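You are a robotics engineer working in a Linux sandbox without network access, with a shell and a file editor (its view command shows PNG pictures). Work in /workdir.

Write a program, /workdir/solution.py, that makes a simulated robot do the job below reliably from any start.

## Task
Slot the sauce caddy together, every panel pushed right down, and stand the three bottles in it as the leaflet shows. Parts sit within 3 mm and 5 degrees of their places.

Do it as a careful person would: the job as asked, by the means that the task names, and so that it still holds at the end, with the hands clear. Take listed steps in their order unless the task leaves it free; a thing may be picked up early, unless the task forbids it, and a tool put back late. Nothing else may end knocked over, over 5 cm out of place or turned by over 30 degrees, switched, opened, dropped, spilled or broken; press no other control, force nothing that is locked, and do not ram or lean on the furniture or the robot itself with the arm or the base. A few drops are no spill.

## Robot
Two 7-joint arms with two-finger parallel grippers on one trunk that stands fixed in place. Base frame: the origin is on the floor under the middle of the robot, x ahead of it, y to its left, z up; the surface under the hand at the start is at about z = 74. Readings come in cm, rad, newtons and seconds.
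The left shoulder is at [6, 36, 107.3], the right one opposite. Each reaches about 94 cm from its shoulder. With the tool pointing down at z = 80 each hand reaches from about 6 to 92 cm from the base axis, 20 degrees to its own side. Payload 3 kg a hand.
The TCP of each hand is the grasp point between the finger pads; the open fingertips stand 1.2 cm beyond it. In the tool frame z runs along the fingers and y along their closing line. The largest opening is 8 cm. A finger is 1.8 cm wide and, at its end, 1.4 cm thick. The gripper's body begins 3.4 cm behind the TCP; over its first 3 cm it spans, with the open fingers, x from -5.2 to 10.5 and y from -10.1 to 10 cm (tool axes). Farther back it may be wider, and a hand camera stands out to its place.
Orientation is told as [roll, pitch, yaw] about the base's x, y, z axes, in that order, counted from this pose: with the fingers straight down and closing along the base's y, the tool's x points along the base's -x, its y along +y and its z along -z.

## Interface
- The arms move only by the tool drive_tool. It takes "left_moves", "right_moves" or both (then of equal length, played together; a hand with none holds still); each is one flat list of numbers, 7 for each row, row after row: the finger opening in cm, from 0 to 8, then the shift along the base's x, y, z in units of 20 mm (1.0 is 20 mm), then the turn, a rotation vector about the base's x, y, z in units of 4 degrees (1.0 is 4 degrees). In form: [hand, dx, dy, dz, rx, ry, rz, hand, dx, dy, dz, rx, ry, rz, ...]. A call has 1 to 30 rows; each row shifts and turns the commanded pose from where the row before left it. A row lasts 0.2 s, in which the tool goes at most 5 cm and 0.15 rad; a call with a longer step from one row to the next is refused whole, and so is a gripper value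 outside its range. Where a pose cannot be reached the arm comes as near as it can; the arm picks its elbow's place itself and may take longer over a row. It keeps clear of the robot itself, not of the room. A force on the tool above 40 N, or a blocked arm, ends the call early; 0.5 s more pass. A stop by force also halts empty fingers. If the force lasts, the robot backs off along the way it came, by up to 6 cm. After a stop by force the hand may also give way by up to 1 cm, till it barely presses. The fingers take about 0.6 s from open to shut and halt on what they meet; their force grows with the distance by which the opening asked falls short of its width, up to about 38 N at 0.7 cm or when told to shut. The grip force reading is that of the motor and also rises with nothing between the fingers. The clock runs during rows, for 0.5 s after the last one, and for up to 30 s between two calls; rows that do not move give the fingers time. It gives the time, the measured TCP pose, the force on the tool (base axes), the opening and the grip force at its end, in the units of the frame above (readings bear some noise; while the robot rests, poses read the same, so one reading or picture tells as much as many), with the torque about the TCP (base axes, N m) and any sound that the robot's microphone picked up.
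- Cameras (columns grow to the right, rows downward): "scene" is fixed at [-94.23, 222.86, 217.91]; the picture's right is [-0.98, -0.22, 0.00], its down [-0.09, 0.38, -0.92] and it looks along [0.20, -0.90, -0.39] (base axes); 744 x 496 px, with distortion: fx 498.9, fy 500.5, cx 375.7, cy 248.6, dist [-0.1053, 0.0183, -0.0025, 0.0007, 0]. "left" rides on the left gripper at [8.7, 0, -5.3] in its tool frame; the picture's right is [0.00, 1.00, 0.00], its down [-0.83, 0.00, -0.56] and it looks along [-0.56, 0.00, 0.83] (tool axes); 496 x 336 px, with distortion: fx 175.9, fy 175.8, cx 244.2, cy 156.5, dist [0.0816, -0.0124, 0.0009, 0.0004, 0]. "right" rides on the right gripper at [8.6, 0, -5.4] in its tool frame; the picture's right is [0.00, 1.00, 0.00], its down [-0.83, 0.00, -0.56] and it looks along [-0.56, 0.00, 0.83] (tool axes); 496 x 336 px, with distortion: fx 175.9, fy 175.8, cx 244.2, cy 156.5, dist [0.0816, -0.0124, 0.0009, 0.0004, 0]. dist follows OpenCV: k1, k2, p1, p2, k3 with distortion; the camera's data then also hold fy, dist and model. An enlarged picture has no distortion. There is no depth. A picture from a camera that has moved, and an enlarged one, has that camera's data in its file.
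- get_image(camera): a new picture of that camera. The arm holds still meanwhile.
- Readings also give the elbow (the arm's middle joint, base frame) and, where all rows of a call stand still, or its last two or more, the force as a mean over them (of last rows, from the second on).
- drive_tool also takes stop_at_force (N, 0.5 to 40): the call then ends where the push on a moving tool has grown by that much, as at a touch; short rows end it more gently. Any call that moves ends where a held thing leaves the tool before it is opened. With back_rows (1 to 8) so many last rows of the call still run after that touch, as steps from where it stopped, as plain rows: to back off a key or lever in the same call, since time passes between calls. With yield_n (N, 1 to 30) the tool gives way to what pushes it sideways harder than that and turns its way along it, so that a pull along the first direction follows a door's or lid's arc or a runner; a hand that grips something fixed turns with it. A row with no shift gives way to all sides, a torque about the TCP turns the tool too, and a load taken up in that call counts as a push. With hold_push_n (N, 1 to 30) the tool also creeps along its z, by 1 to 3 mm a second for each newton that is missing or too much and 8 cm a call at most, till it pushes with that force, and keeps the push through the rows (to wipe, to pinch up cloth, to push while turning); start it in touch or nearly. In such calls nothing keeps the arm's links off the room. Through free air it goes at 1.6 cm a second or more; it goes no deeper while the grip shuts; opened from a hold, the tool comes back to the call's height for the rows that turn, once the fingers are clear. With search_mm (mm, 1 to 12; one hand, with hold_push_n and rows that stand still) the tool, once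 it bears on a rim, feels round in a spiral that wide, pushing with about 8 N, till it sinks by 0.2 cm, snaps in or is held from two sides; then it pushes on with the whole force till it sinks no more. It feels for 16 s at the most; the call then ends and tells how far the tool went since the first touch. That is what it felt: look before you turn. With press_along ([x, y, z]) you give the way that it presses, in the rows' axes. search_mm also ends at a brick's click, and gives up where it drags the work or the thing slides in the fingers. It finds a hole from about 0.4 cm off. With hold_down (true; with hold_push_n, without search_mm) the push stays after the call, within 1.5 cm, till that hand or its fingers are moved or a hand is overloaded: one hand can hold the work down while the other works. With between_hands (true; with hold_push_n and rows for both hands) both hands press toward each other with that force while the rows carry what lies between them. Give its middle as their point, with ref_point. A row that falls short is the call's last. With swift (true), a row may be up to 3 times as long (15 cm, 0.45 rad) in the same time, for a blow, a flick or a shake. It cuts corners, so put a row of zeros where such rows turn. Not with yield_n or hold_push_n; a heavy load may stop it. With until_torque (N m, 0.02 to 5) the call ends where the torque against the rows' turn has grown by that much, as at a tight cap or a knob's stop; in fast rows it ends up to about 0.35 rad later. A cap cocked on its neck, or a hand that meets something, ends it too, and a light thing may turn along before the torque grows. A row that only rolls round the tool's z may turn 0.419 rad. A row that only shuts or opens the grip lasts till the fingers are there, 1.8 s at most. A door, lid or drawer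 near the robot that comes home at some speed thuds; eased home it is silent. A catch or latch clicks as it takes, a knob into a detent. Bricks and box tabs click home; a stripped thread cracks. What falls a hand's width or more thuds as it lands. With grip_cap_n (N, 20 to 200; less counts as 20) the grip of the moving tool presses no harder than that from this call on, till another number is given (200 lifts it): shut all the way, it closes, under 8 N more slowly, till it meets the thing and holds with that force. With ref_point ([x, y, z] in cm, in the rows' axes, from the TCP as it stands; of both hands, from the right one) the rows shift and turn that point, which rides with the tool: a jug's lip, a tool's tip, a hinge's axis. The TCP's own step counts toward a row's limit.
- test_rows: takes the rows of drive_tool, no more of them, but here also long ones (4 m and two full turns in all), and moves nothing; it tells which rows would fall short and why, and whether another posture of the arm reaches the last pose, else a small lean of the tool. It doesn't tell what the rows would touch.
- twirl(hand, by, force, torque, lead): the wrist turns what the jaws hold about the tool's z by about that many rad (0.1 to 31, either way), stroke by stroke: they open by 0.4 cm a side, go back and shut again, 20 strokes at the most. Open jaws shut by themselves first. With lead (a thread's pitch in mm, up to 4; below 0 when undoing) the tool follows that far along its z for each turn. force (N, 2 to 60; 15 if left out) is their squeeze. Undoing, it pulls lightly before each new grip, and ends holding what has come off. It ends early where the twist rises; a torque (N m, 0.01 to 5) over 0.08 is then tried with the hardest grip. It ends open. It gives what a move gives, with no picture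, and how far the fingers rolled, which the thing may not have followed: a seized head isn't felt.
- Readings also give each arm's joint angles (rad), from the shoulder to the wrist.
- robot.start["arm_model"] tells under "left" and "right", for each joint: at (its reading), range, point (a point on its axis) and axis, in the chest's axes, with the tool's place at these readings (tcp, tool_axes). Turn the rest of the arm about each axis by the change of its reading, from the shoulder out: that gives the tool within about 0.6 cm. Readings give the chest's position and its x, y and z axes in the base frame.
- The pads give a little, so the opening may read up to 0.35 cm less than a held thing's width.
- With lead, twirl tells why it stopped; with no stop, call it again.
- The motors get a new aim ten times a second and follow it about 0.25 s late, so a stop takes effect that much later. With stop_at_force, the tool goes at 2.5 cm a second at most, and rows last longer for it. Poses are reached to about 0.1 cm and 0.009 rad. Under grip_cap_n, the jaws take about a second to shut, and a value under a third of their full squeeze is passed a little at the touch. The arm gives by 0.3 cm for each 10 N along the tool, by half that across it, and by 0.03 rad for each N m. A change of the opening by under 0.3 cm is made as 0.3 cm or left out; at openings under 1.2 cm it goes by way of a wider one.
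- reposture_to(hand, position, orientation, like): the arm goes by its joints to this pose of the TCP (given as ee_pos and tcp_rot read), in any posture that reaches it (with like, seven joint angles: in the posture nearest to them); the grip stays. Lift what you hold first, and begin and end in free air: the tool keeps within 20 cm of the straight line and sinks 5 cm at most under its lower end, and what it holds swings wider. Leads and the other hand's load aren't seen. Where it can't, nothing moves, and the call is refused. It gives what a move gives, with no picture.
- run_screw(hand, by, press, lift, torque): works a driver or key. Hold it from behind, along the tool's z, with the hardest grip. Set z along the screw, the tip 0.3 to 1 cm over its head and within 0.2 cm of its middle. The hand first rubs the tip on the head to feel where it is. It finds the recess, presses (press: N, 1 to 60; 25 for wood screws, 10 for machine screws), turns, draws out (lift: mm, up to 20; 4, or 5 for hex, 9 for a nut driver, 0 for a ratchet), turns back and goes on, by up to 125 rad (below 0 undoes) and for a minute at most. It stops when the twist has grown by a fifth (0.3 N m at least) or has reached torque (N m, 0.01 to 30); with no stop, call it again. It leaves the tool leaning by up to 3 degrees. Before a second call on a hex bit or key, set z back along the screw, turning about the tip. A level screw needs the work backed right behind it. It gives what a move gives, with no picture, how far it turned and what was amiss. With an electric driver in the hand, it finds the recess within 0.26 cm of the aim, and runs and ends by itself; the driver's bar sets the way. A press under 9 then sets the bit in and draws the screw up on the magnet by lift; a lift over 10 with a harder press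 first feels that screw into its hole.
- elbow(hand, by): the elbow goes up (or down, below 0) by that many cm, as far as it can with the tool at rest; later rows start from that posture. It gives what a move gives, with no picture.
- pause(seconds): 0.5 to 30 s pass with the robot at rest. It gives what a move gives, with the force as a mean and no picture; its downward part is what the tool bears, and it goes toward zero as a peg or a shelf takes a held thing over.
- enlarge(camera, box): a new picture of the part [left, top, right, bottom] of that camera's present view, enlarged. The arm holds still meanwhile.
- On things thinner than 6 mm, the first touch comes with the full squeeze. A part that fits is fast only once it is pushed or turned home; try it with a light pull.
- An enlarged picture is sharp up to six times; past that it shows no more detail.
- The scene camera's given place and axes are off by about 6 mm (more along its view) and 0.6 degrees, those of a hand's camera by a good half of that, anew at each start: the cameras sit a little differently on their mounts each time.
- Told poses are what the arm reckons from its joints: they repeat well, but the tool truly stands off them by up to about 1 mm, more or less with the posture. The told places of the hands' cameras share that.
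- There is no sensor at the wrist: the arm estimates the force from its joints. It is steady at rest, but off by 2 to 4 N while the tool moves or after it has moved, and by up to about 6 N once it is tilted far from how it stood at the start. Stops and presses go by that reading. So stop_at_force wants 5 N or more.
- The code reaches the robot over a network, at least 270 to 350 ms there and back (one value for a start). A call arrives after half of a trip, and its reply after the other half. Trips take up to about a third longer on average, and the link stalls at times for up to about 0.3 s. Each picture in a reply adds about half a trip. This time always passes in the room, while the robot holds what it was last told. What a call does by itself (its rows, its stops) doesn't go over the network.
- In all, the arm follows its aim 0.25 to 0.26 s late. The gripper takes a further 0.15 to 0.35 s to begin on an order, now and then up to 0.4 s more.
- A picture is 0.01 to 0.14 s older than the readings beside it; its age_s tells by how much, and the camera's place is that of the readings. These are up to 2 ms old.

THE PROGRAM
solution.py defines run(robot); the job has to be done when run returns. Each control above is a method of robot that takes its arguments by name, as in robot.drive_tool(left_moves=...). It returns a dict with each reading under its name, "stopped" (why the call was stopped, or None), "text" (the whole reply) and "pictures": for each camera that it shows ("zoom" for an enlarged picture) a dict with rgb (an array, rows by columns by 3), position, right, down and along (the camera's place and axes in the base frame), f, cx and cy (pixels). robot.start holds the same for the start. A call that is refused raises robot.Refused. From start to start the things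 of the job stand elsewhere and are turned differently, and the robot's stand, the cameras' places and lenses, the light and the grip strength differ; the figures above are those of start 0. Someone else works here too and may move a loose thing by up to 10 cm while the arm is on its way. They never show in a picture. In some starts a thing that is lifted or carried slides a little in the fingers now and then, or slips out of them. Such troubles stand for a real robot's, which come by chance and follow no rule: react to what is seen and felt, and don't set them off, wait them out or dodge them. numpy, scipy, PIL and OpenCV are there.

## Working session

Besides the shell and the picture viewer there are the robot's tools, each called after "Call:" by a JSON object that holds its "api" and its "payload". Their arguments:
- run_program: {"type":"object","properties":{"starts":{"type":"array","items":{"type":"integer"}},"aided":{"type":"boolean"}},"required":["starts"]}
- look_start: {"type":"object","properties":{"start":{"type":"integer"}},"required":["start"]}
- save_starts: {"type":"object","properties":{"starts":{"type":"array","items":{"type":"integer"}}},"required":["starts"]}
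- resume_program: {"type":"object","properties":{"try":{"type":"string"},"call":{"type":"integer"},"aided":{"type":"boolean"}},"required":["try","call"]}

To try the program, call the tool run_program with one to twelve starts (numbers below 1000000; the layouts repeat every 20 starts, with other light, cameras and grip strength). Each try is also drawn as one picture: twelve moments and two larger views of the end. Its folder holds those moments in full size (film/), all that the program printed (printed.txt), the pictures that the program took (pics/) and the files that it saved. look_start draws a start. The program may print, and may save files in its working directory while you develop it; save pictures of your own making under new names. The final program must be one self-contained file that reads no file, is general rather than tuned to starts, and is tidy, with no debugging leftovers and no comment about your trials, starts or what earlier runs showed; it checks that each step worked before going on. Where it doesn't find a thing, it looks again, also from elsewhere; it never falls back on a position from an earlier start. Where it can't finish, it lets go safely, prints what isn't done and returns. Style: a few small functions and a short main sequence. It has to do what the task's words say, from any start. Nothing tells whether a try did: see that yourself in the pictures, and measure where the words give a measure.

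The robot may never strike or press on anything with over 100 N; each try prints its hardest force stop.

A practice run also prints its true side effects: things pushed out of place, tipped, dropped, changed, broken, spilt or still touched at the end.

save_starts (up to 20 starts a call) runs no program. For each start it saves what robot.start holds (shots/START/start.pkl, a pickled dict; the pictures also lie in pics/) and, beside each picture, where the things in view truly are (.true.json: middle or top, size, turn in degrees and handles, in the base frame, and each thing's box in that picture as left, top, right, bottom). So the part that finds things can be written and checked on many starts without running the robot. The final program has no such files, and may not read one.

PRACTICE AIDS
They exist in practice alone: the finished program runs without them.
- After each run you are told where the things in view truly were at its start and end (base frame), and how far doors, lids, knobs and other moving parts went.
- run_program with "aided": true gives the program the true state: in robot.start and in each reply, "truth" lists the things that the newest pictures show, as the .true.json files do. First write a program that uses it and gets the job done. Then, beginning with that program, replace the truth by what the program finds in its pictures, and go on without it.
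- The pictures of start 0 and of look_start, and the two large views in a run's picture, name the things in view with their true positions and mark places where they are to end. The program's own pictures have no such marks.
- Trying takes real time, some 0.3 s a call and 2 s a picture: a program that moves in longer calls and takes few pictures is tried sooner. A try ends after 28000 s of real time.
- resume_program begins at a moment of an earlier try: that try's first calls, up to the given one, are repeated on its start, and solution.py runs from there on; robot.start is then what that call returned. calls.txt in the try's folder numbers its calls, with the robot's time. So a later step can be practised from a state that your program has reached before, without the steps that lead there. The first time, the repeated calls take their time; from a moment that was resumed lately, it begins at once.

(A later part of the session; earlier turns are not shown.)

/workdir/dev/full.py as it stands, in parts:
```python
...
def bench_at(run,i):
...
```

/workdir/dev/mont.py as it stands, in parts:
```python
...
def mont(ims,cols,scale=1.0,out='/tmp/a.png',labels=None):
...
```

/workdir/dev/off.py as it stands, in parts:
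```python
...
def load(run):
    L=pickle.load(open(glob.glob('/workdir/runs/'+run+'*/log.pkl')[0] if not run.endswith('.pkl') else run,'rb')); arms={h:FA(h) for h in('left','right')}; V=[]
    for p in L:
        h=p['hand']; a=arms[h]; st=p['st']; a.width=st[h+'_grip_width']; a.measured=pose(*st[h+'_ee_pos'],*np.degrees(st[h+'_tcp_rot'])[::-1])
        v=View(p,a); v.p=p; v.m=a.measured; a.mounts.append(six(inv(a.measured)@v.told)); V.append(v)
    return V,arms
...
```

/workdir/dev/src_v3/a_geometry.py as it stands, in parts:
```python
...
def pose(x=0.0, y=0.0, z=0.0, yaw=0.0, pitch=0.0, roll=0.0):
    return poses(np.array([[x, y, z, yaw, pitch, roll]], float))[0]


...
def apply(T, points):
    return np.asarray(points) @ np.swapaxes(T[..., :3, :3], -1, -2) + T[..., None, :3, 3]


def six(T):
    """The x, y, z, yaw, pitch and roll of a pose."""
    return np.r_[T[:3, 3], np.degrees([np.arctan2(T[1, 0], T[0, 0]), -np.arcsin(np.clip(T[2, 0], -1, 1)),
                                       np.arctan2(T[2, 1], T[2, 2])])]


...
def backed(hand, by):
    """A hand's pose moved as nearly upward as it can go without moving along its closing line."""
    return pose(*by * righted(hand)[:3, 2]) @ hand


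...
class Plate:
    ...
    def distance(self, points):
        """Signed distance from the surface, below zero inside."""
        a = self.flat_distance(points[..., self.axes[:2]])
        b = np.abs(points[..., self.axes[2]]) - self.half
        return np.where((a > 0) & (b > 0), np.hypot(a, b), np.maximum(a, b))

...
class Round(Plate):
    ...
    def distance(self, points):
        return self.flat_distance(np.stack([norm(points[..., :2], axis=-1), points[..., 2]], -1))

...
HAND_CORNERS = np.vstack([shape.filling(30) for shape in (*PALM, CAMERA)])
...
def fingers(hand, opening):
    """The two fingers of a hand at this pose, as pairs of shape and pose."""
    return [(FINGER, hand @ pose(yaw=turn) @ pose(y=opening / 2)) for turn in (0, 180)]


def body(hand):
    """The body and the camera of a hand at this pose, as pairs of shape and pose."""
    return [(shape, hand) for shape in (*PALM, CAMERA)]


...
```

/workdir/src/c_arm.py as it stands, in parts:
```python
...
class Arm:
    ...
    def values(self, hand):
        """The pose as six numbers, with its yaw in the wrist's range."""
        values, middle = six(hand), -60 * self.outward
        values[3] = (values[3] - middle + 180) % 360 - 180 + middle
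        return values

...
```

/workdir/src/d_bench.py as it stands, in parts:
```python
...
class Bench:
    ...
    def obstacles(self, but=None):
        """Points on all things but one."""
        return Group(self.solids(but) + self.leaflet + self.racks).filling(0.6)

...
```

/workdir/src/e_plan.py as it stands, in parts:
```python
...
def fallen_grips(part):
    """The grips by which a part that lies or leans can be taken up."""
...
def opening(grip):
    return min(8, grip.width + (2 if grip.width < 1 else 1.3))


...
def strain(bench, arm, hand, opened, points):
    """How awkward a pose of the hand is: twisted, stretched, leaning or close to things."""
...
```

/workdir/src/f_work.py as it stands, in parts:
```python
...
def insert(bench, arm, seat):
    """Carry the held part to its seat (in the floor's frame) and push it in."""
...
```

Call:
{"api": "run_program", "payload": {"starts": [40,41,42,43,44,45,47,49], "aided": true}}

```text
start 40: the program ran to its end; ended at 2823 s after 1090 calls; force stops 0; side effects: none; picture: runs/023_start40/film.png
truly, at the start (base frame, cm): caddy floor middle [63.0, -0.5, 74.7], turned 14.0 degrees; end panel middle [51.0, 32.4, 78.2], turned -86.0 degrees; divider panel middle [51.6, 23.2, 78.2], turned -86.0 degrees; divider panel middle [51.9, 18.6, 78.2], turned -86.0 degrees; end panel middle [51.3, 27.8, 78.2], turned -86.0 degrees; side rail middle [50.6, -29.5, 77.7], turned -117.0 degrees; side rail middle [56.0, -32.2, 77.7], turned -117.0 degrees; handle panel middle [63.1, -35.8, 81.5], turned -117.0 degrees; ketchup bottle middle [66.8, 17.2, 82.1], turned 51.0 degrees; mustard bottle middle [71.0, 49.0, 76.4], turned 5.0 degrees; mayonnaise bottle middle [68.9, 26.7, 82.1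], turned -86.0 degrees; sauce caddy leaflet middle [91.3, -6.9, 87.3], turned -97.0 degrees; caddy rail board middle [59.5, -34.0, 75.2], turned -117.0 degrees; caddy divider board middle [58.0, 25.9, 75.4], turned -86.0 degrees
truly, at the end (base frame, cm): caddy floor middle [63.1, -1.2, 74.7], turned 14.0 degrees; end panel middle [53.2, -3.7, 77.6], turned -166.0 degrees; divider panel middle [59.8, -2.0, 77.6], turned 14.0 degrees; divider panel middle [66.4, -0.4, 77.6], turned -166.0 degrees; end panel middle [73.0, 1.3, 77.6], turned -166.0 degrees; side rail middle [71.1, -16.0, 74.3], turned -177.0 degrees; side rail middle [56.2, -32.3, 77.7], turned -117.0 degrees; handle panel middle [63.1, -1.2, 82.0], turned -166.0 degrees; ketchup bottle middle [66.9, 17.1, 82.1], turned 51.0 degrees; mustard bottle middle [71.0, 49.0, 76.4], turned 5.0 degrees; mayonnaise bottle middle [68.9, 26.6, 82.1], turned -86.0 degrees; caddy rail board middle [59.8, -34.0, 75.2], turned -117.0 degrees; caddy divider board middle [58.0, 25.8, 75.4], turned -86.0 degrees; dehumidifier fan middle [73.0, -79.0, 91.0], turned to -0.0 degrees (shut 0.0, open 360.0)
truly, parts that move: dehumidifier fan turns from 0 (shut) to 360 (open) degrees: -0 at the start, -0 to -0 on the way, -0 at the end
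Setback: the left hand was stopped on its way.
Setback: the right hand was stopped on its way.
Setback: the right hand was stopped on its way.
Setback: no grip on the side rail leaves the hand room.
Setback: no grip on the side rail leaves the hand room.
Setback: no grip on the side rail leaves the hand room.
Setback: no grip on the side rail leaves the hand room.
Setback: no grip on the side rail leaves the hand room.
Setback: no grip on the side rail leaves the hand room.
Setback: no grip on the side rail leaves the hand room.
Stopped: eight tries at the side rail failed. Not done: side rail, side rail, ketchup bottle, mustard bottle, mayonnaise bottle

start 41: the program ran to its end; ended at 1167 s after 568 calls; force stops 0; side effects: none; picture: runs/023_start41/film.png
truly, at the start (base frame, cm): caddy floor middle [57.8, -9.7, 74.7], turned -92.0 degrees; end panel middle [46.5, 26.4, 78.2], turned -94.0 degrees; divider panel middle [45.8, 17.2, 78.2], turned -94.0 degrees; divider panel middle [45.5, 12.7, 78.2], turned -94.0 degrees; end panel middle [46.2, 21.8, 78.2], turned -94.0 degrees; side rail middle [48.3, -40.6, 77.7], turned -85.0 degrees; side rail middle [54.3, -40.1, 77.7], turned -85.0 degrees; handle panel middle [62.3, -39.4, 81.5], turned -85.0 degrees; ketchup bottle middle [61.8, 8.2, 82.1], turned 97.0 degrees; mustard bottle middle [59.7, 25.9, 82.1], turned -82.0 degrees; mayonnaise bottle middle [63.5, 18.3, 82.1], turned -94.0 degrees; caddy rail board middle [58.3, -39.8, 75.2], turned -85.0 degrees; caddy divider board middle [52.5, 19.1, 75.4], turned -94.0 degrees; sauce caddy leaflet middle [88.5, -4.9, 87.3], turned -101.0 degrees
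truly, at the end (base frame, cm): caddy floor middle [57.9, -9.6, 74.7], turned -92.0 degrees; end panel middle [57.6, -19.8, 77.6], turned -92.0 degrees; divider panel middle [58.1, -6.2, 77.6], turned -92.0 degrees; divider panel middle [57.8, -13.0, 77.6], turned -92.0 degrees; end panel middle [58.3, 0.6, 77.6], turned -92.0 degrees; side rail middle [64.1, -9.8, 78.2], turned -92.0 degrees; side rail middle [51.8, -9.4, 78.2], turned -92.0 degrees; handle panel middle [58.0, -9.6, 82.0], turned -92.0 degrees; ketchup bottle middle [55.1, -2.7, 82.6], turned 143.0 degrees; mustard bottle middle [54.9, -9.6, 82.6], turned -50.0 degrees; mayonnaise bottle middle [54.8, -16.4, 82.6], turned -153.0 degrees; caddy rail board middle [58.4, -39.7, 75.2], turned -85.0 degrees
truly, parts that move: dehumidifier fan turns from 0 (shut) to 360 (open) degrees: -0 at the start, -0 to -0 on the way, -0 at the end
Setback: the left hand was stopped on its way.
Setback: the right hand was stopped on its way.
Setback: the right hand was stopped on its way.
Setback: the left hand was stopped on its way.
Setback: the mustard bottle stands 3 mm off its place.
Setback: the left hand was stopped on its way.

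start 42: the program ran to its end; ended at 696 s after 295 calls; force stops 0; side effects: none; picture: runs/023_start42/film.png
truly, at the start (base frame, cm): caddy floor middle [59.9, 9.0, 74.7], turned -2.0 degrees; end panel middle [46.6, 41.0, 78.2], turned -89.0 degrees; divider panel middle [46.8, 31.8, 78.2], turned -89.0 degrees; divider panel middle [47.0, 27.2, 78.2], turned -89.0 degrees; end panel middle [46.7, 36.4, 78.2], turned -89.0 degrees; side rail middle [47.5, -26.3, 77.7], turned -94.0 degrees; side rail middle [53.4, -26.7, 77.7], turned -94.0 degrees; handle panel middle [61.4, -27.3, 81.5], turned -94.0 degrees; ketchup bottle middle [63.9, 24.1, 82.1], turned -99.0 degrees; mustard bottle middle [52.5, 56.3, 76.4], turned -176.0 degrees; mayonnaise bottle middle [64.3, 34.6, 82.1], turned -89.0 degrees; caddy divider board middle [53.3, 34.3, 75.4], turned -89.0 degrees; caddy rail board middle [57.4, -27.0, 75.2], turned -94.0 degrees; sauce caddy leaflet middle [84.0, 8.5, 87.3], turned -88.0 degrees
truly, at the end (base frame, cm): caddy floor middle [56.4, 8.9, 74.7], turned -2.0 degrees; end panel middle [43.8, 39.9, 78.2], turned -89.0 degrees; divider panel middle [59.8, 8.8, 77.6], turned 178.0 degrees; divider panel middle [53.0, 9.0, 77.6], turned 178.0 degrees; end panel middle [46.2, 27.7, 76.9], turned -89.0 degrees; side rail middle [47.5, -26.3, 77.7], turned -94.0 degrees; side rail middle [53.4, -26.7, 77.7], turned -94.0 degrees; handle panel middle [61.4, -27.3, 81.5], turned -94.0 degrees; ketchup bottle middle [61.0, 22.8, 82.1], turned -100.0 degrees; mustard bottle middle [52.5, 56.3, 76.4], turned -176.0 degrees; mayonnaise bottle middle [61.4, 33.3, 82.1], turned -89.0 degrees; dehumidifier fan middle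 [68.0, -74.0, 91.0], turned to -0.0 degrees (shut 0.0, open 360.0); caddy divider board middle [50.4, 33.1, 75.4], turned -89.0 degrees; caddy rail board middle [57.4, -27.0, 75.2], turned -94.0 degrees
truly, parts that move: dehumidifier fan turns from 0 (shut) to 360 (open) degrees: -0 at the start, -0 to -0 on the way, -0 at the end
Setback: the left hand was stopped on its way.
Setback: no grip on the end panel leaves the hand room.
Setback: no grip on the end panel leaves the hand room.
Setback: no grip on the end panel leaves the hand room.
Setback: no grip on the end panel leaves the hand room.
Setback: no grip on the end panel leaves the hand room.
Setback: no grip on the end panel leaves the hand room.
Setback: no grip on the end panel leaves the hand room.
Stopped: eight tries at the end panel failed. Not done: end panel, end panel, handle panel, side rail, side rail, ketchup bottle, mustard bottle, mayonnaise bottle

start 43: the program ran to its end; ended at 1377 s after 662 calls; force stops 0; side effects: none; picture: runs/023_start43/film.png
truly, at the start (base frame, cm): caddy floor middle [65.6, -1.9, 74.7], turned -90.0 degrees; end panel middle [51.3, 33.7, 78.2], turned -90.0 degrees; divider panel middle [51.3, 24.5, 78.2], turned -90.0 degrees; divider panel middle [51.2, 19.9, 78.2], turned -90.0 degrees; end panel middle [51.3, 29.1, 78.2], turned -90.0 degrees; side rail middle [51.6, -31.2, 77.7], turned -90.0 degrees; side rail middle [57.6, -31.2, 77.7], turned -90.0 degrees; handle panel middle [65.6, -31.1, 81.5], turned -90.0 degrees; ketchup bottle middle [68.7, 19.2, 82.1], turned -90.0 degrees; mustard bottle middle [65.2, 48.4, 76.4], turned 2.0 degrees; mayonnaise bottle middle [68.8, 26.7, 82.1], turned -90.0 degrees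; sauce caddy leaflet middle [90.0, -7.1, 87.3], turned -87.0 degrees; caddy divider board middle [57.8, 26.8, 75.4], turned -90.0 degrees; caddy rail board middle [61.6, -31.2, 75.2], turned -90.0 degrees
truly, at the end (base frame, cm): caddy floor middle [65.8, -1.9, 74.7], turned -90.0 degrees; end panel middle [65.7, -12.1, 77.6], turned -90.0 degrees; divider panel middle [65.8, -5.3, 77.6], turned -90.0 degrees; divider panel middle [65.8, 1.5, 77.6], turned -90.0 degrees; end panel middle [65.9, 8.3, 77.6], turned -90.0 degrees; side rail middle [72.0, -1.9, 78.2], turned -90.0 degrees; side rail middle [59.6, -1.9, 78.2], turned 90.0 degrees; handle panel middle [65.8, -1.9, 82.0], turned -90.0 degrees; ketchup bottle middle [62.7, 5.0, 82.6], turned 3.0 degrees; mustard bottle middle [62.6, -1.8, 82.6], turned -19.0 degrees; mayonnaise bottle middle [62.7, -8.7, 82.6], turned -155.0 degrees; caddy rail board middle [61.5, -31.2, 75.2], turned -89.0 degrees; caddy divider board middle [57.8, 26.4, 75.4], turned -90.0 degrees; dehumidifier fan middle [73.0, -79.0, 91.0], turned to -0.0 degrees (shut 0.0, open 360.0)
truly, parts that move: dehumidifier fan turns from 0 (shut) to 360 (open) degrees: -0 at the start, -0 to -0 on the way, -0 at the end
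Setback: the left hand was stopped on its way.
Setback: the left hand was stopped on its way.
Setback: the right hand was stopped on its way.
Setback: the right hand was stopped on its way.
Setback: the ketchup bottle stands 2 mm off its place.
Setback: the left hand was stopped on its way.
Setback: the left hand was stopped on its way.

start 44: the program ran to its end; ended at 1162 s after 562 calls; force stops 0; side effects: none; picture: runs/023_start44/film.png
truly, at the start (base frame, cm): caddy floor middle [54.2, -6.5, 74.7], turned -91.0 degrees; end panel middle [44.9, 30.8, 78.2], turned -96.0 degrees; divider panel middle [44.0, 21.6, 78.2], turned -96.0 degrees; divider panel middle [43.5, 17.0, 78.2], turned -96.0 degrees; end panel middle [44.4, 26.2, 78.2], turned -96.0 degrees; side rail middle [42.0, -36.5, 77.7], turned -96.0 degrees; side rail middle [48.0, -37.1, 77.7], turned -96.0 degrees; handle panel middle [55.9, -37.9, 81.5], turned -96.0 degrees; ketchup bottle middle [64.2, 14.0, 82.1], turned 85.0 degrees; mustard bottle middle [65.9, 31.3, 82.1], turned 158.0 degrees; mayonnaise bottle middle [65.2, 21.7, 82.1], turned 27.0 degrees; sauce caddy leaflet middle [84.2, -12.3, 87.3], turned -93.0 degrees; caddy rail board middle [51.9, -37.5, 75.2], turned -96.0 degrees; caddy divider board middle [50.7, 23.2, 75.4], turned -96.0 degrees
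truly, at the end (base frame, cm): caddy floor middle [54.3, -6.5, 74.7], turned -90.0 degrees; end panel middle [54.3, 3.7, 77.6], turned -90.0 degrees; divider panel middle [54.2, -9.9, 77.6], turned -90.0 degrees; divider panel middle [54.3, -3.1, 77.6], turned -90.0 degrees; end panel middle [54.2, -16.7, 77.6], turned -90.0 degrees; side rail middle [60.5, -6.6, 78.2], turned -90.0 degrees; side rail middle [48.0, -6.5, 78.2], turned -90.0 degrees; handle panel middle [54.2, -6.5, 82.0], turned -90.0 degrees; ketchup bottle middle [50.8, 0.4, 82.6], turned 135.0 degrees; mustard bottle middle [51.2, -6.4, 82.6], turned 6.0 degrees; mayonnaise bottle middle [51.2, -13.3, 82.6], turned -21.0 degrees; caddy rail board middle [51.7, -37.6, 75.2], turned -96.0 degrees; caddy divider board middle [50.6, 23.1, 75.4], turned -96.0 degrees
Setback: the left hand was stopped on its way.
Setback: the right hand was stopped on its way.
Setback: the right hand was stopped on its way.
Setback: the left hand was stopped on its way.
Setback: the left hand was stopped on its way.
Setback: the mustard bottle stands 5 mm off its place.

start 45: the program ran to its end; ended at 1073 s after 547 calls; force stops 0; side effects: none; picture: runs/023_start45/film.png
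truly, at the start (base frame, cm): caddy floor middle [58.5, -1.3, 74.7], turned -177.0 degrees; end panel middle [52.2, 43.2, 78.2], turned -92.0 degrees; divider panel middle [51.9, 34.0, 78.2], turned -92.0 degrees; divider panel middle [51.8, 29.4, 78.2], turned -92.0 degrees; end panel middle [52.1, 38.6, 78.2], turned -92.0 degrees; side rail middle [56.7, -29.8, 77.7], turned -89.0 degrees; side rail middle [62.7, -29.7, 77.7], turned -89.0 degrees; handle panel middle [70.7, -29.6, 81.5], turned -89.0 degrees; ketchup bottle middle [72.6, 26.7, 82.1], turned -56.0 degrees; mustard bottle middle [64.7, 43.1, 82.1], turned -159.0 degrees; mayonnaise bottle middle [69.5, 35.8, 82.1], turned -92.0 degrees; caddy divider board middle [58.5, 36.1, 75.4], turned -92.0 degrees; caddy rail board middle [66.7, -29.7, 75.2], turned -89.0 degrees
truly, at the end (base frame, cm): caddy floor middle [58.6, -1.1, 74.7], turned -177.0 degrees; end panel middle [48.5, -1.6, 77.6], turned -177.0 degrees; divider panel middle [62.0, -0.8, 77.6], turned -177.0 degrees; divider panel middle [55.2, -1.2, 77.6], turned -177.0 degrees; end panel middle [68.8, -0.5, 77.6], turned -177.0 degrees; side rail middle [59.0, -7.2, 78.2], turned -177.0 degrees; side rail middle [58.3, 5.2, 78.2], turned 3.0 degrees; handle panel middle [58.7, -1.0, 82.0], turned -177.0 degrees; ketchup bottle middle [65.3, 2.4, 82.6], turned -137.0 degrees; mustard bottle middle [58.5, 2.1, 82.6], turned 115.0 degrees; mayonnaise bottle middle [51.6, 1.7, 82.6], turned -58.0 degrees; caddy divider board middle [58.5, 36.1, 75.4], turned -92.0 degrees; dehumidifier fan middle [73.0, -74.0, 91.0], turned to -0.0 degrees (shut 0.0, open 360.0)
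truly, parts that move: dehumidifier fan turns from 0 (shut) to 360 (open) degrees: -0 at the start, -0 to -0 on the way, -0 at the end
Setback: the left hand was stopped on its way.
Setback: the right hand was stopped on its way.
Setback: the right hand was stopped on its way.
Setback: the left hand was stopped on its way.
Setback: the ketchup bottle stands 3 mm off its place.
Setback: the left hand was stopped on its way.
Setback: the mustard bottle stands 3 mm off its place.

start 47: the program ran to its end; ended at 1138 s after 558 calls; force stops 0; side effects: none; picture: runs/023_start47/film.png
truly, at the start (base frame, cm): caddy floor middle [64.4, -1.3, 74.7], turned -116.0 degrees; end panel middle [50.7, 35.3, 78.2], turned -86.0 degrees; divider panel middle [51.4, 26.1, 78.2], turned -86.0 degrees; divider panel middle [51.7, 21.5, 78.2], turned -86.0 degrees; end panel middle [51.0, 30.7, 78.2], turned -86.0 degrees; side rail middle [51.2, -31.9, 77.7], turned -85.0 degrees; side rail middle [57.2, -31.4, 77.7], turned -85.0 degrees; handle panel middle [65.1, -30.7, 81.5], turned -85.0 degrees; ketchup bottle middle [65.8, 19.1, 82.1], turned -76.0 degrees; mustard bottle middle [67.4, 41.0, 82.1], turned -22.0 degrees; mayonnaise bottle middle [68.7, 29.6, 82.1], turned -86.0 degrees; caddy rail board middle [61.2, -31.0, 75.2], turned -85.0 degrees; caddy divider board middle [57.7, 28.8, 75.4], turned -86.0 degrees; sauce caddy leaflet middle [93.0, -7.3, 87.3], turned -85.0 degrees
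truly, at the end (base frame, cm): caddy floor middle [64.4, -1.1, 74.7], turned -117.0 degrees; end panel middle [59.8, -10.3, 77.6], turned -117.0 degrees; divider panel middle [62.8, -4.2, 77.6], turned -117.0 degrees; divider panel middle [65.9, 1.9, 77.6], turned -117.0 degrees; end panel middle [69.0, 7.9, 77.7], turned -117.0 degrees; side rail middle [69.9, -4.0, 78.2], turned -117.0 degrees; side rail middle [58.8, 1.6, 78.2], turned -117.0 degrees; handle panel middle [64.4, -1.2, 82.0], turned -117.0 degrees; ketchup bottle middle [64.8, 6.2, 82.6], turned -112.0 degrees; mustard bottle middle [61.6, 0.3, 82.6], turned -29.0 degrees; mayonnaise bottle middle [58.5, -5.7, 82.6], turned -173.0 degrees; caddy divider board middle [57.7, 29.0, 75.4], turned -86.0 degrees; caddy rail board middle [61.2, -31.0, 75.2], turned -85.0 degrees; dehumidifier fan middle [73.0, -79.0, 91.0], turned to -0.0 degrees (shut 0.0, open 360.0)
truly, parts that move: dehumidifier fan turns from 0 (shut) to 360 (open) degrees: -0 at the start, -0 to -0 on the way, -0 at the end
Setback: the left hand was stopped on its way.
Setback: the left hand was stopped on its way.
Setback: the right hand was stopped on its way.
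Setback: the right hand was stopped on its way.
Setback: the left hand was stopped on its way.
Setback: the ketchup bottle stands 4 mm off its place.
Setback: the left hand was stopped on its way.

start 49: the program ran to its end; ended at 1260 s after 619 calls; force stops 0; side effects: none; picture: runs/023_start49/film.png
truly, at the start (base frame, cm): caddy floor middle [58.0, 6.0, 74.7], turned -90.0 degrees; end panel middle [49.3, 40.0, 78.2], turned -91.0 degrees; divider panel middle [49.1, 30.8, 78.2], turned -91.0 degrees; divider panel middle [49.0, 26.2, 78.2], turned -91.0 degrees; end panel middle [49.2, 35.4, 78.2], turned -91.0 degrees; side rail middle [48.6, -20.5, 77.7], turned -91.0 degrees; side rail middle [54.6, -20.6, 77.7], turned -91.0 degrees; handle panel middle [62.6, -20.7, 81.5], turned -91.0 degrees; ketchup bottle middle [65.2, 22.3, 82.1], turned 8.0 degrees; mustard bottle middle [61.9, 43.1, 82.1], turned -156.0 degrees; mayonnaise bottle middle [66.7, 32.7, 82.1], turned -91.0 degrees; caddy rail board middle [58.6, -20.6, 75.2], turned -91.0 degrees; caddy divider board middle [55.7, 32.9, 75.4], turned -91.0 degrees; sauce caddy leaflet middle [86.1, 5.3, 87.3], turned -90.0 degrees
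truly, at the end (base frame, cm): caddy floor middle [58.2, 6.0, 74.7], turned -90.0 degrees; end panel middle [58.2, -4.2, 77.6], turned -90.0 degrees; divider panel middle [58.2, 9.4, 77.6], turned -90.0 degrees; divider panel middle [58.2, 2.6, 77.6], turned -90.0 degrees; end panel middle [58.2, 16.2, 77.7], turned -90.0 degrees; side rail middle [64.4, 6.0, 78.2], turned -90.0 degrees; side rail middle [52.0, 6.0, 78.2], turned -90.0 degrees; handle panel middle [58.2, 6.0, 82.0], turned -90.0 degrees; ketchup bottle middle [55.0, 12.6, 82.6], turned 40.0 degrees; mustard bottle middle [55.2, 5.9, 82.6], turned -3.0 degrees; mayonnaise bottle middle [55.1, -0.8, 82.6], turned -154.0 degrees; dehumidifier fan middle [68.0, -74.0, 91.0], turned to -0.0 degrees (shut 0.0, open 360.0); caddy divider board middle [55.7, 33.3, 75.4], turned -92.0 degrees
truly, parts that move: dehumidifier fan turns from 0 (shut) to 360 (open) degrees: -0 at the start, -0 to -0 on the way, -0 at the end
Setback: the left hand was stopped on its way.
Setback: the right hand was stopped on its way.
Setback: the right hand was stopped on its way.
Setback: the left hand was stopped on its way.
Setback: the mustard bottle stands 2 mm off its place.
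Setback: the left hand was stopped on its way.
```

```bash
cd /workdir; python3 dev/digest.py 023 | cut -c1-1100
```

```text
##### 023_start40
 nf0.27 nf0.25 | div f:mus(72,42,76 t90 0.73 e0.2) DROP@101 f:div(56,9,75 t83 0.75 e0.1) l21 MEET | end | han DROP@274 f:han(63,-3,81 t90 0.75 e0.1) r16 MEET | sid DROP@352 UNW f:sid(62,-11,75 t88 0.69 e0.1) DRAG@378 f:sid(67,-14,74 t87 0.71 e0.2) DRAG@404 f:sid(75,-14,74 t90 0.75 e0.2) DRAG@432 f:sid(73,-13,74 t90 0.78 e0.2) DRAG@457 f:sid(71,-13,74 t90 0.75 e0.2) !482[no grip on rail leaves hand room] DRAG@484 f:sid(73,-14,74 t90 0.77 e0.2) DRAG@508 f:sid(74,-12,74 t90 0.77 e0.2) DRAG@532 f:sid(72,-13,74 t90 0.77 e0.2) DRAG@557 f:sid(74,-12,74 t90 0.77 e0.2) !582[no grip on rail leaves hand room] DRAG@584 f:sid(72,-13,74 t90 0.78 e0.2) DRAG@609 f:sid(74,-12,74 t90 0.78 e0.2) DRAG@634 f:sid(72,-13,74 t90 0.76 e0.2) DRAG@659 f:sid(74,-14,74 t90 0.76 e0.2) !683[no grip on rail leaves hand room] DRAG@685 UNW f:sid(72,-13,74 t90 0.76 e0.2) DRAG@711 f:sid(74,-14,74 t90 0.74 e0.2) DRAG@735 f:sid(72,-13,74 t90 0.77 e0.2) DRAG@759 f:sid(70,-13,74 t90 0.77 e0.2) !783[no grip on rail leaves hand room] DRAG@785 f:sid(72,-14,74 t90 0.75 e0.2) DRAG@809 f:sid(74,-12,74 t90 0.76 e0.2) DRAG@835 f:s
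##### 023_start41
 | div DROP@75 f:div(49,-2,76 t90 0.73 e0.0) l12 MEET | end | han DROP@245 f:han(62,-36,77 t101 0.79 e0.1) r17 MEET | sid DROP@327 f:sid(63,-12,81 t0 0.81 e0.1) | ket 0.06 | mus l6 DROP@438 f:mus(59,21,75 t0 0.8 e0.1) l6 0.27 !482[mustard stands 3 mm off its place] l7 0.07 | may DROP@515 f:may(61,8,75 t0 0.79 e0.1) 0.17 real 1962 s cpu 423 s
##### 023_start42
 nf0.25 nf0.23 | div f:mus(53,49,76 t90 0.76 e0.2) room | end DROP@159 f:end(50,31,76 t58 0.7 e0.2) DRAG@183 f:end(49,30,76 t58 0.7 e0.2) DRAG@207 f:end(47,30,76 t58 0.7 e0.2) DRAG@231 f:end(47,30,76 t58 0.69 e0.2) DRAG@255 f:end(46,30,76 t58 0.68 e0.2) !279[no grip on end leaves hand room] !281[no grip on end leaves hand room] !283[no grip on end leaves hand room] !285[no grip on end leaves hand room] !287[no grip on end leaves hand room] !289[no grip on end leaves hand room] !291[no grip on end leaves hand room] real 1563 s cpu 445 s
##### 023_start43
 nf0.25 nf0.36 | div f:mus(66,41,76 t90 0.75 e0.2) DROP@128 f:div(66,1,76 t90 0.66 e0.1) l13 MEET | end SLIP@213 f:end(58,8,76 t90 0.74 e0.1) l11 MEET UNW | han h@320(0.71 e1.0 #1) DROP@321 UNW f:han(66,-14,78 t8 0.67 e0.1) h@357(0.78 e0.6 #0) | sid DROP@409 f:sid(57,-28,76 t76 0.79 e0.1) r16 MEET h@460(0.79 e1.0 #1) h@464(0.87 e1.2 #0) h@466(0.84 e1.2 #0) | ket 0.23 !501[ketchup stands 2 mm off its place] 0.11 | mus l8 l5 DROP@551 f:mus(64,18,75 t0 0.77 e0.2) l6 0.18 | may DROP@608 UNW f:may(68,21,75 t0 0.79 e0.2) 0.06 real 2238 s cpu 500 s
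##### 023_start44
 | div DROP@74 f:div(53,-9,76 t90 0.67 e0.1) l14 MEET | end | han DROP@239 f:han(55,-20,79 t22 0.73 e0.1) | sid DROP@327 f:sid(48,-19,78 t7 0.79 e0.1) | ket DROP@389 f:ket(62,11,75 t0 0.79 e0.1) 0.14 | mus l6 DROP@444 f:mus(64,17,77 t90 0.77 e0.2) l22 MEET 0.46 !509[mustard stands 5 mm off its place] l6 0.12 | may 0.13 UNW real 1924 s cpu 408 s
##### 023_start45
 | div | end DROP@155 f:end(67,3,76 t0 0.7 e0.1) | han | sid DROP@245 f:sid(59,-9,78 t7 0.73 e0.1) UNW l7 UNW DROP@311 f:sid(61,-4,81 t15 0.79 e0.1) l7 | ket DROP@375 f:ket(69,15,74 t0 0.81 e0.1) 0.28 !419[ketchup stands 3 mm off its place] 0.06 | mus l5 DROP@452 f:mus(64,40,75 t0 0.8 e0.1) l5 0.31 !496[mustard stands 3 mm off its place] l6 0.10 | may 0.12 real 1815 s cpu 366 s
##### 023_start47
 | div | end DROP@127 f:end(60,-9,76 t0 0.76 e0.1) h@164(0.71 e2.6 #13) SLIP@166 f:end(60,-9,76 t0 0.75 e0.1) | han DROP@259 f:han(65,-6,81 t0 0.72 e0.1) | sid DROP@318 f:sid(67,-10,78 t4 0.79 e0.1) | ket DROP@409 f:ket(67,17,76 t45 0.83 e0.1) 0.37 !453[ketchup stands 4 mm off its place] 0.15 | mus l5 DROP@486 f:mus(67,37,75 t0 0.79 e0.1) l5 0.11 | may 0.15 real 1959 s cpu 432 s
##### 023_start49
 | div | end DROP@130 f:end(52,31,77 t56 0.75 e0.1) DRAG@154 f:end(52,31,77 t56 0.76 e0.0) DRAG@181 f:end(52,31,77 t56 0.77 e0.1) UNW r38 MEET UNW | han DROP@298 f:han(62,-13,78 t17 0.7 e0.1) | sid DROP@380 f:sid(54,-11,79 t19 0.78 e0.1) | ket 0.11 | mus l5 DROP@464 f:mus(57,29,77 t72 0.82 e0.1) l16 MEET 0.25 !527[mustard stands 2 mm off its place] l6 0.10 | may DROP@563 f:may(55,-1,75 t0 0.78 e0.1 seated) UNW 0.05 real 2191 s cpu 556 s
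```

```bash
cd /workdir && grep -n "search\|  pic\|drag" runs/023_start40/log.txt | grep -B1 "search side" | sed 's/  */ /g' | cut -c1-120 | sed -n 7,24p; grep "drag" runs/023_start40/log.txt | head -6 | sed 's/  */ /g'; grep -n "search\|  pic\|drag" runs/023_start42/log.txt | grep -B1 -A1 "search end" | sed 's/  */ /g' | cut -c1-140 | tail -18; cat dev/mont.py
```

```text
--
505:404|810 pic 96 right
509:404|810 search side rail [ 67.22 -14.2 74.4 11.27 2.23 84.27] 0.71 False [0.79 0.71 0.58 0.51 0.51] [ 0.02 -0.17 0.1
--
532:432|882 pic 102 right
535:432|882 search side rail [ 75.29 -14.31 74.14 6.72 -0.04 91.42] 0.75 False [0.85 0.75 0.53 0.43 0.36] [-0.02 -0.11 0
--
555:457|948 pic 108 right
559:457|948 search side rail [ 73.35 -13.08 74.07 6.7 0.24 90.41] 0.78 False [0.83 0.78 0.54 0.53 0.47] [ 0.02 -0.14 0.2
--
579:482|1014 pic 114 right
583:482|1014 search side rail [ 71.12 -13.06 74.08 6.6 0.29 90.09] 0.75 False [0.82 0.75 0.64 0.53 0.53] [-0.04 -0.06 0.
--
606:508|1106 pic 120 right
610:508|1106 search side rail [ 73.37 -14.15 74.08 6.64 0.44 90.06] 0.77 False [0.83 0.77 0.55 0.55 0.48] [ 0. -0.07 0.2
--
629:532|1174 pic 126 right
633:532|1174 search side rail [ 73.56 -11.81 74.07 7.18 0.23 90.38] 0.77 False [0.83 0.77 0.54 0.53 0.45] [-0.01 -0.11 0
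378|741 drag right [ 58.5 -14.48 76.38 90. -0. 0. ] [ 4.33 -2.5 0. ]
404|810 drag right [ 62.9 -16.99 76.27 90. -0. 0. ] [9. 0. 0.]
432|882 drag right [ 70.75 -16.76 75.59 90. -0. 0. ] [-2.17 1.25 0. ]
457|948 drag right [ 68.81 -15.53 75.58 90. -0. 0. ] [-2.5 0. 0. ]
484|1046 drag right [ 71.34 -14.94 75.58 135. -0. 0. ] [ 2.17 -1.25 0. ]
508|1106 drag right [ 73.59 -16.04 75.58 135. -0. 0. ] [0. 2.5 0. ]
218:183|358 pic 47 left
224:183|358 search end panel [49.92 31.05 75.58 2.17 0.65 57.99] 0.7 False [0.77 0.76 0.7 0.6 0.44] [ 0.19 -0.04 0.13] t58
225:183|358 drag left [ 49.99 29.44 78.09 -45. -0. 0. ] [-2.17 -1.25 0. ]
--
243:207|422 pic 53 left
248:207|422 search end panel [48.54 30.02 75.53 1.38 -0.21 57.35] 0.7 False [0.74 0.73 0.7 0.53 0.49] [ 0.11 -0.03 0.16] t58
249:207|422 drag left [ 48.58 28.42 78.05 -45. -0. 0. ] [-2.5 0. 0. ]
--
267:231|486 pic 59 left
272:231|486 search end panel [47.41 29.94 75.54 1.4 -0.08 57.76] 0.7 False [0.73 0.7 0.64 0.43 0.42] [ 0.14 -0.04 0.16] t58
273:231|486 drag left [ 47.45 28.33 78.05 -45. -0. 0. ] [-2.5 0. 0. ]
--
291:255|550 pic 65 left
295:255|550 search end panel [46.51 29.76 75.54 1.17 -0.13 57.7 ] 0.69 False [0.74 0.74 0.69 0.43 0.43] [ 0.16 -0.06 0.16] t58
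296:255|550 drag left [ 46.54 28.15 78.05 -45. -0. 0. ] [-2.5 0. 0. ]
--
314:279|613 pic 71 left
319:279|613 search end panel [45.97 29.62 75.56 0.98 -0.11 57.78] 0.68 False [0.74 0.68 0.63 0.43 0.41] [ 0.2 -0.02 0.14] t58
import sys,pickle,cv2,numpy as np
def mont(ims,cols,scale=1.0,out='/tmp/a.png',labels=None):
    ims=[cv2.resize(i,None,fx=scale,fy=scale,interpolation=cv2.INTER_CUBIC if scale>1 else cv2.INTER_AREA) for i in ims]
    H=max(i.shape[0] for i in ims);W=max(i.shape[1] for i in ims)
    rows=(len(ims)+cols-1)//cols
    M=np.zeros((rows*H,cols*W,3),np.uint8)
    for k,i in enumerate(ims):
        r,c=divmod(k,cols); M[r*H:r*H+i.shape[0],c*W:c*W+i.shape[1]]=i
        if labels: cv2.putText(M,str(labels[k]),(c*W+3,r*H+14),cv2.FONT_HERSHEY_SIMPLEX,.45,(0,255,0),1)
    cv2.imwrite(out,M[:,:,::-1])
if __name__=='__main__':
    L=pickle.load(open(sys.argv[1],'rb'))
    idx=eval(sys.argv[2]) if len(sys.argv)>2 and sys.argv[2]!='-' else range(len(L))
    cols=int(sys.argv[3]) if len(sys.argv)>3 else 3
    sc=float(sys.argv[4]) if len(sys.argv)>4 else 1
    mont([L[i]['rgb'] for i in idx],cols,sc,labels=['%d %s'%(i,L[i].get('tag','')) for i in idx])
```

```bash
cd /workdir && python3 - <<'E'
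import sys,pickle; sys.path.insert(0,'dev')
from mont import mont
A=pickle.load(open('runs/023_start40/log.pkl','rb')); B=pickle.load(open('runs/023_start42/log.pkl','rb'))
mont([A[87]['rgb'],A[89]['rgb'],A[112]['rgb'],B[43]['rgb'],B[45]['rgb'],B[46]['rgb']],3,1)
E
```

```text
(no output)
```

View /tmp/a.png

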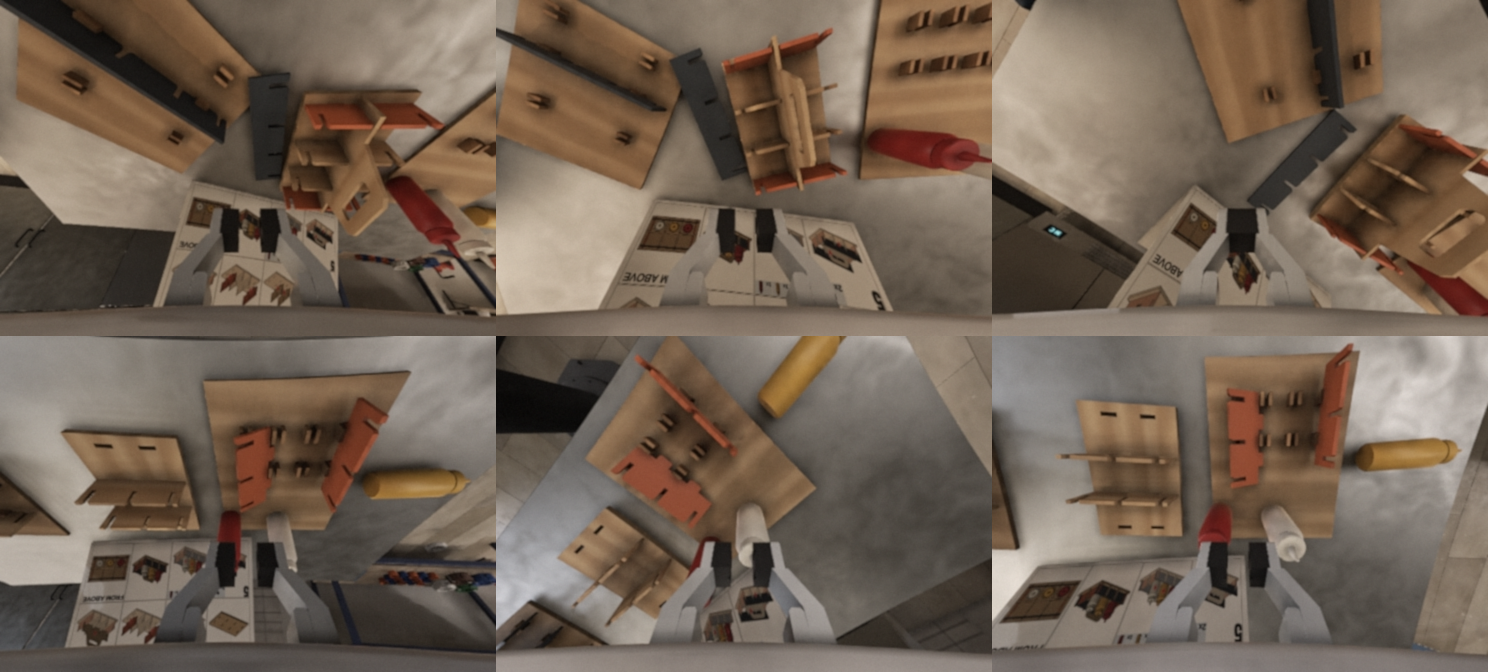

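```bash
cd /workdir && grep "plan end\|search end" runs/023_start49/log.txt | sed 's/  */ /g' | cut -c1-200 | sed -n 3,8p; cat > /tmp/t6.py <<'E'
exec(open('/workdir/dev/full.py').read())
def why(b,part,grips,points):
    R=[]
    for g in grips:
        for S in part.symmetries:
            hand=part.pose@S@g.pose
            if hand[2,2]<.42: continue
            P=points[norm(points-hand[:3,3],axis=1)<24]; op=opening(g)
            room=min(distance([s for by in (0,3,6) for s in body(backed(hand,by))],P).min(),apply(hand,HAND_CORNERS)[:,2].min()-b.table)
            d=distance([s for by in (0.2,2,4) for s in fingers(backed(hand,by),op)],P); slack=d.min()
            R.append((min(room-.4,slack*2),room,slack,g.width,six(hand),six(g.pose),P[d.argmin()],[strain(b,a,hand,op,points[:0]) for a in b.arms.values()]))
    R.sort(key=lambda r:-r[0])
    for r in R[:8]: print(np.array(r[1:4]),r[4],r[5],r[6],np.array(r[7]))
b,V=bench_at('023_start42',47); part=b.parts[2]; part.pose=pose(49.92,31.05,75.58,2.17,0.65,57.99)
print([six(T) for _,T in b.racks[:4]])
why(b,part,fallen_grips(part),b.obstacles())
E
python3 /tmp/t6.py
```

```text
120|235 plan end panel left 0.75 grip [ 0. 0. 4.3 0. -0. 0. ] pick [49.4 40.01 80.26 -1.39 -0. 0. ] place [58.19 -4.24 79.67 0.03 -0. 0. ] 24 24
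154|281 search end panel [ 52.4 30.57 76.79 178.49 -0.34 55.07] 0.75 False [0.75 0.66 0.63 0.47 0.47] [-0.06 -0.01 0.02] t56
181|349 search end panel [ 52.39 30.57 76.8 178.58 0.1 54.81] 0.76 False [0.76 0.67 0.62 0.45 0.42] [-0.03 -0.01 0. ] t56
211|425 search end panel [ 52.46 30.57 76.79 178.68 0.01 54.87] 0.77 False [0.77 0.66 0.61 0.47 0.42] [-0.1 -0.01 0.01] t56
214|463 plan end panel right 37.86 grip [ 6.8 -0.92 2.8 160. -0. -90. ] pick [ 59.3 32.17 79.15 166.85 16.25 -36.82] place [ 53.17 -0.3 99.15 171.68 -7.67 -42.4 ] 6 2
259|552 plan end panel left 0.28 grip [ 0. 0. 4.3 0. -0. 0. ] pick [49.32 35.83 80.26 -1.42 -0. 0. ] place [58.25 16.19 79.65 -0.28 -0. 0. ] 64 54
[array([ 61.47, -27.33,  74.85, -94.41,  -0.  ,   0.  ]), array([ 53.48, -26.77,  74.85, -94.27,  -0.  ,   0.  ]), array([ 47.49, -26.33,  74.85, -94.28,  -0.  ,   0.  ]), array([46.68, 31.85, 74.79,  1.48, -0.  ,  0.  ])]
[-0.31 -0.37  5.6 ] [ 56.81  29.28  77.54   2.17   0.65 -32.01] [ -6.8   -0.65   2.8  180.    -0.   -90.  ] [56.76 32.64 74.79] [5.92  inf]
[-0.35 -0.65  5.6 ] [ 56.82  28.99  77.07   2.17   0.65 -32.01] [ -6.8  -0.1   2.8 180.   -0.  -90. ] [56.37 32.4  74.79] [10.15   inf]
[-0.99 -0.6   2.4 ] [ 52.97  32.39  75.33 -87.92   7.99  -0.66] [ -3.1   -0.46  -1.15  90.   -50.    -0.  ] [50.44 32.4  76.79] [0.45  inf]
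[-0.99 -0.6   2.4 ] [52.97 32.39 75.33 92.08 -7.99  0.66] [ -3.1   -0.46  -1.15 -90.    50.     0.  ] [50.44 32.4  76.79] [1.58  inf]
[-1.  -0.6  2.4] [52.97 32.34 75.25 93.   52.01  1.06] [ -3.1   -0.37  -1.15  90.    70.   180.  ] [50.45 31.95 76.79] [inf inf]
[-1.01 -0.57  2.4 ] [ 52.96  32.68  75.79 -87.92   7.99  -0.66] [ -3.1   -1.01  -1.15  90.   -50.    -0.  ] [50.42 32.85 76.79] [0.45  inf]
[-1.01 -0.57  2.4 ] [52.96 32.68 75.79 92.08 -7.99  0.66] [ -3.1   -1.01  -1.15 -90.    50.     0.  ] [50.42 32.85 76.79] [1.57  inf]
[-0.15 -0.75  2.4 ] [46.77 32.25 75.56 92.58 32.01  0.77] [ 3.1  -0.65 -1.15  0.   90.   90.  ] [49.37 32.37 75.99] [3.15  inf]
```

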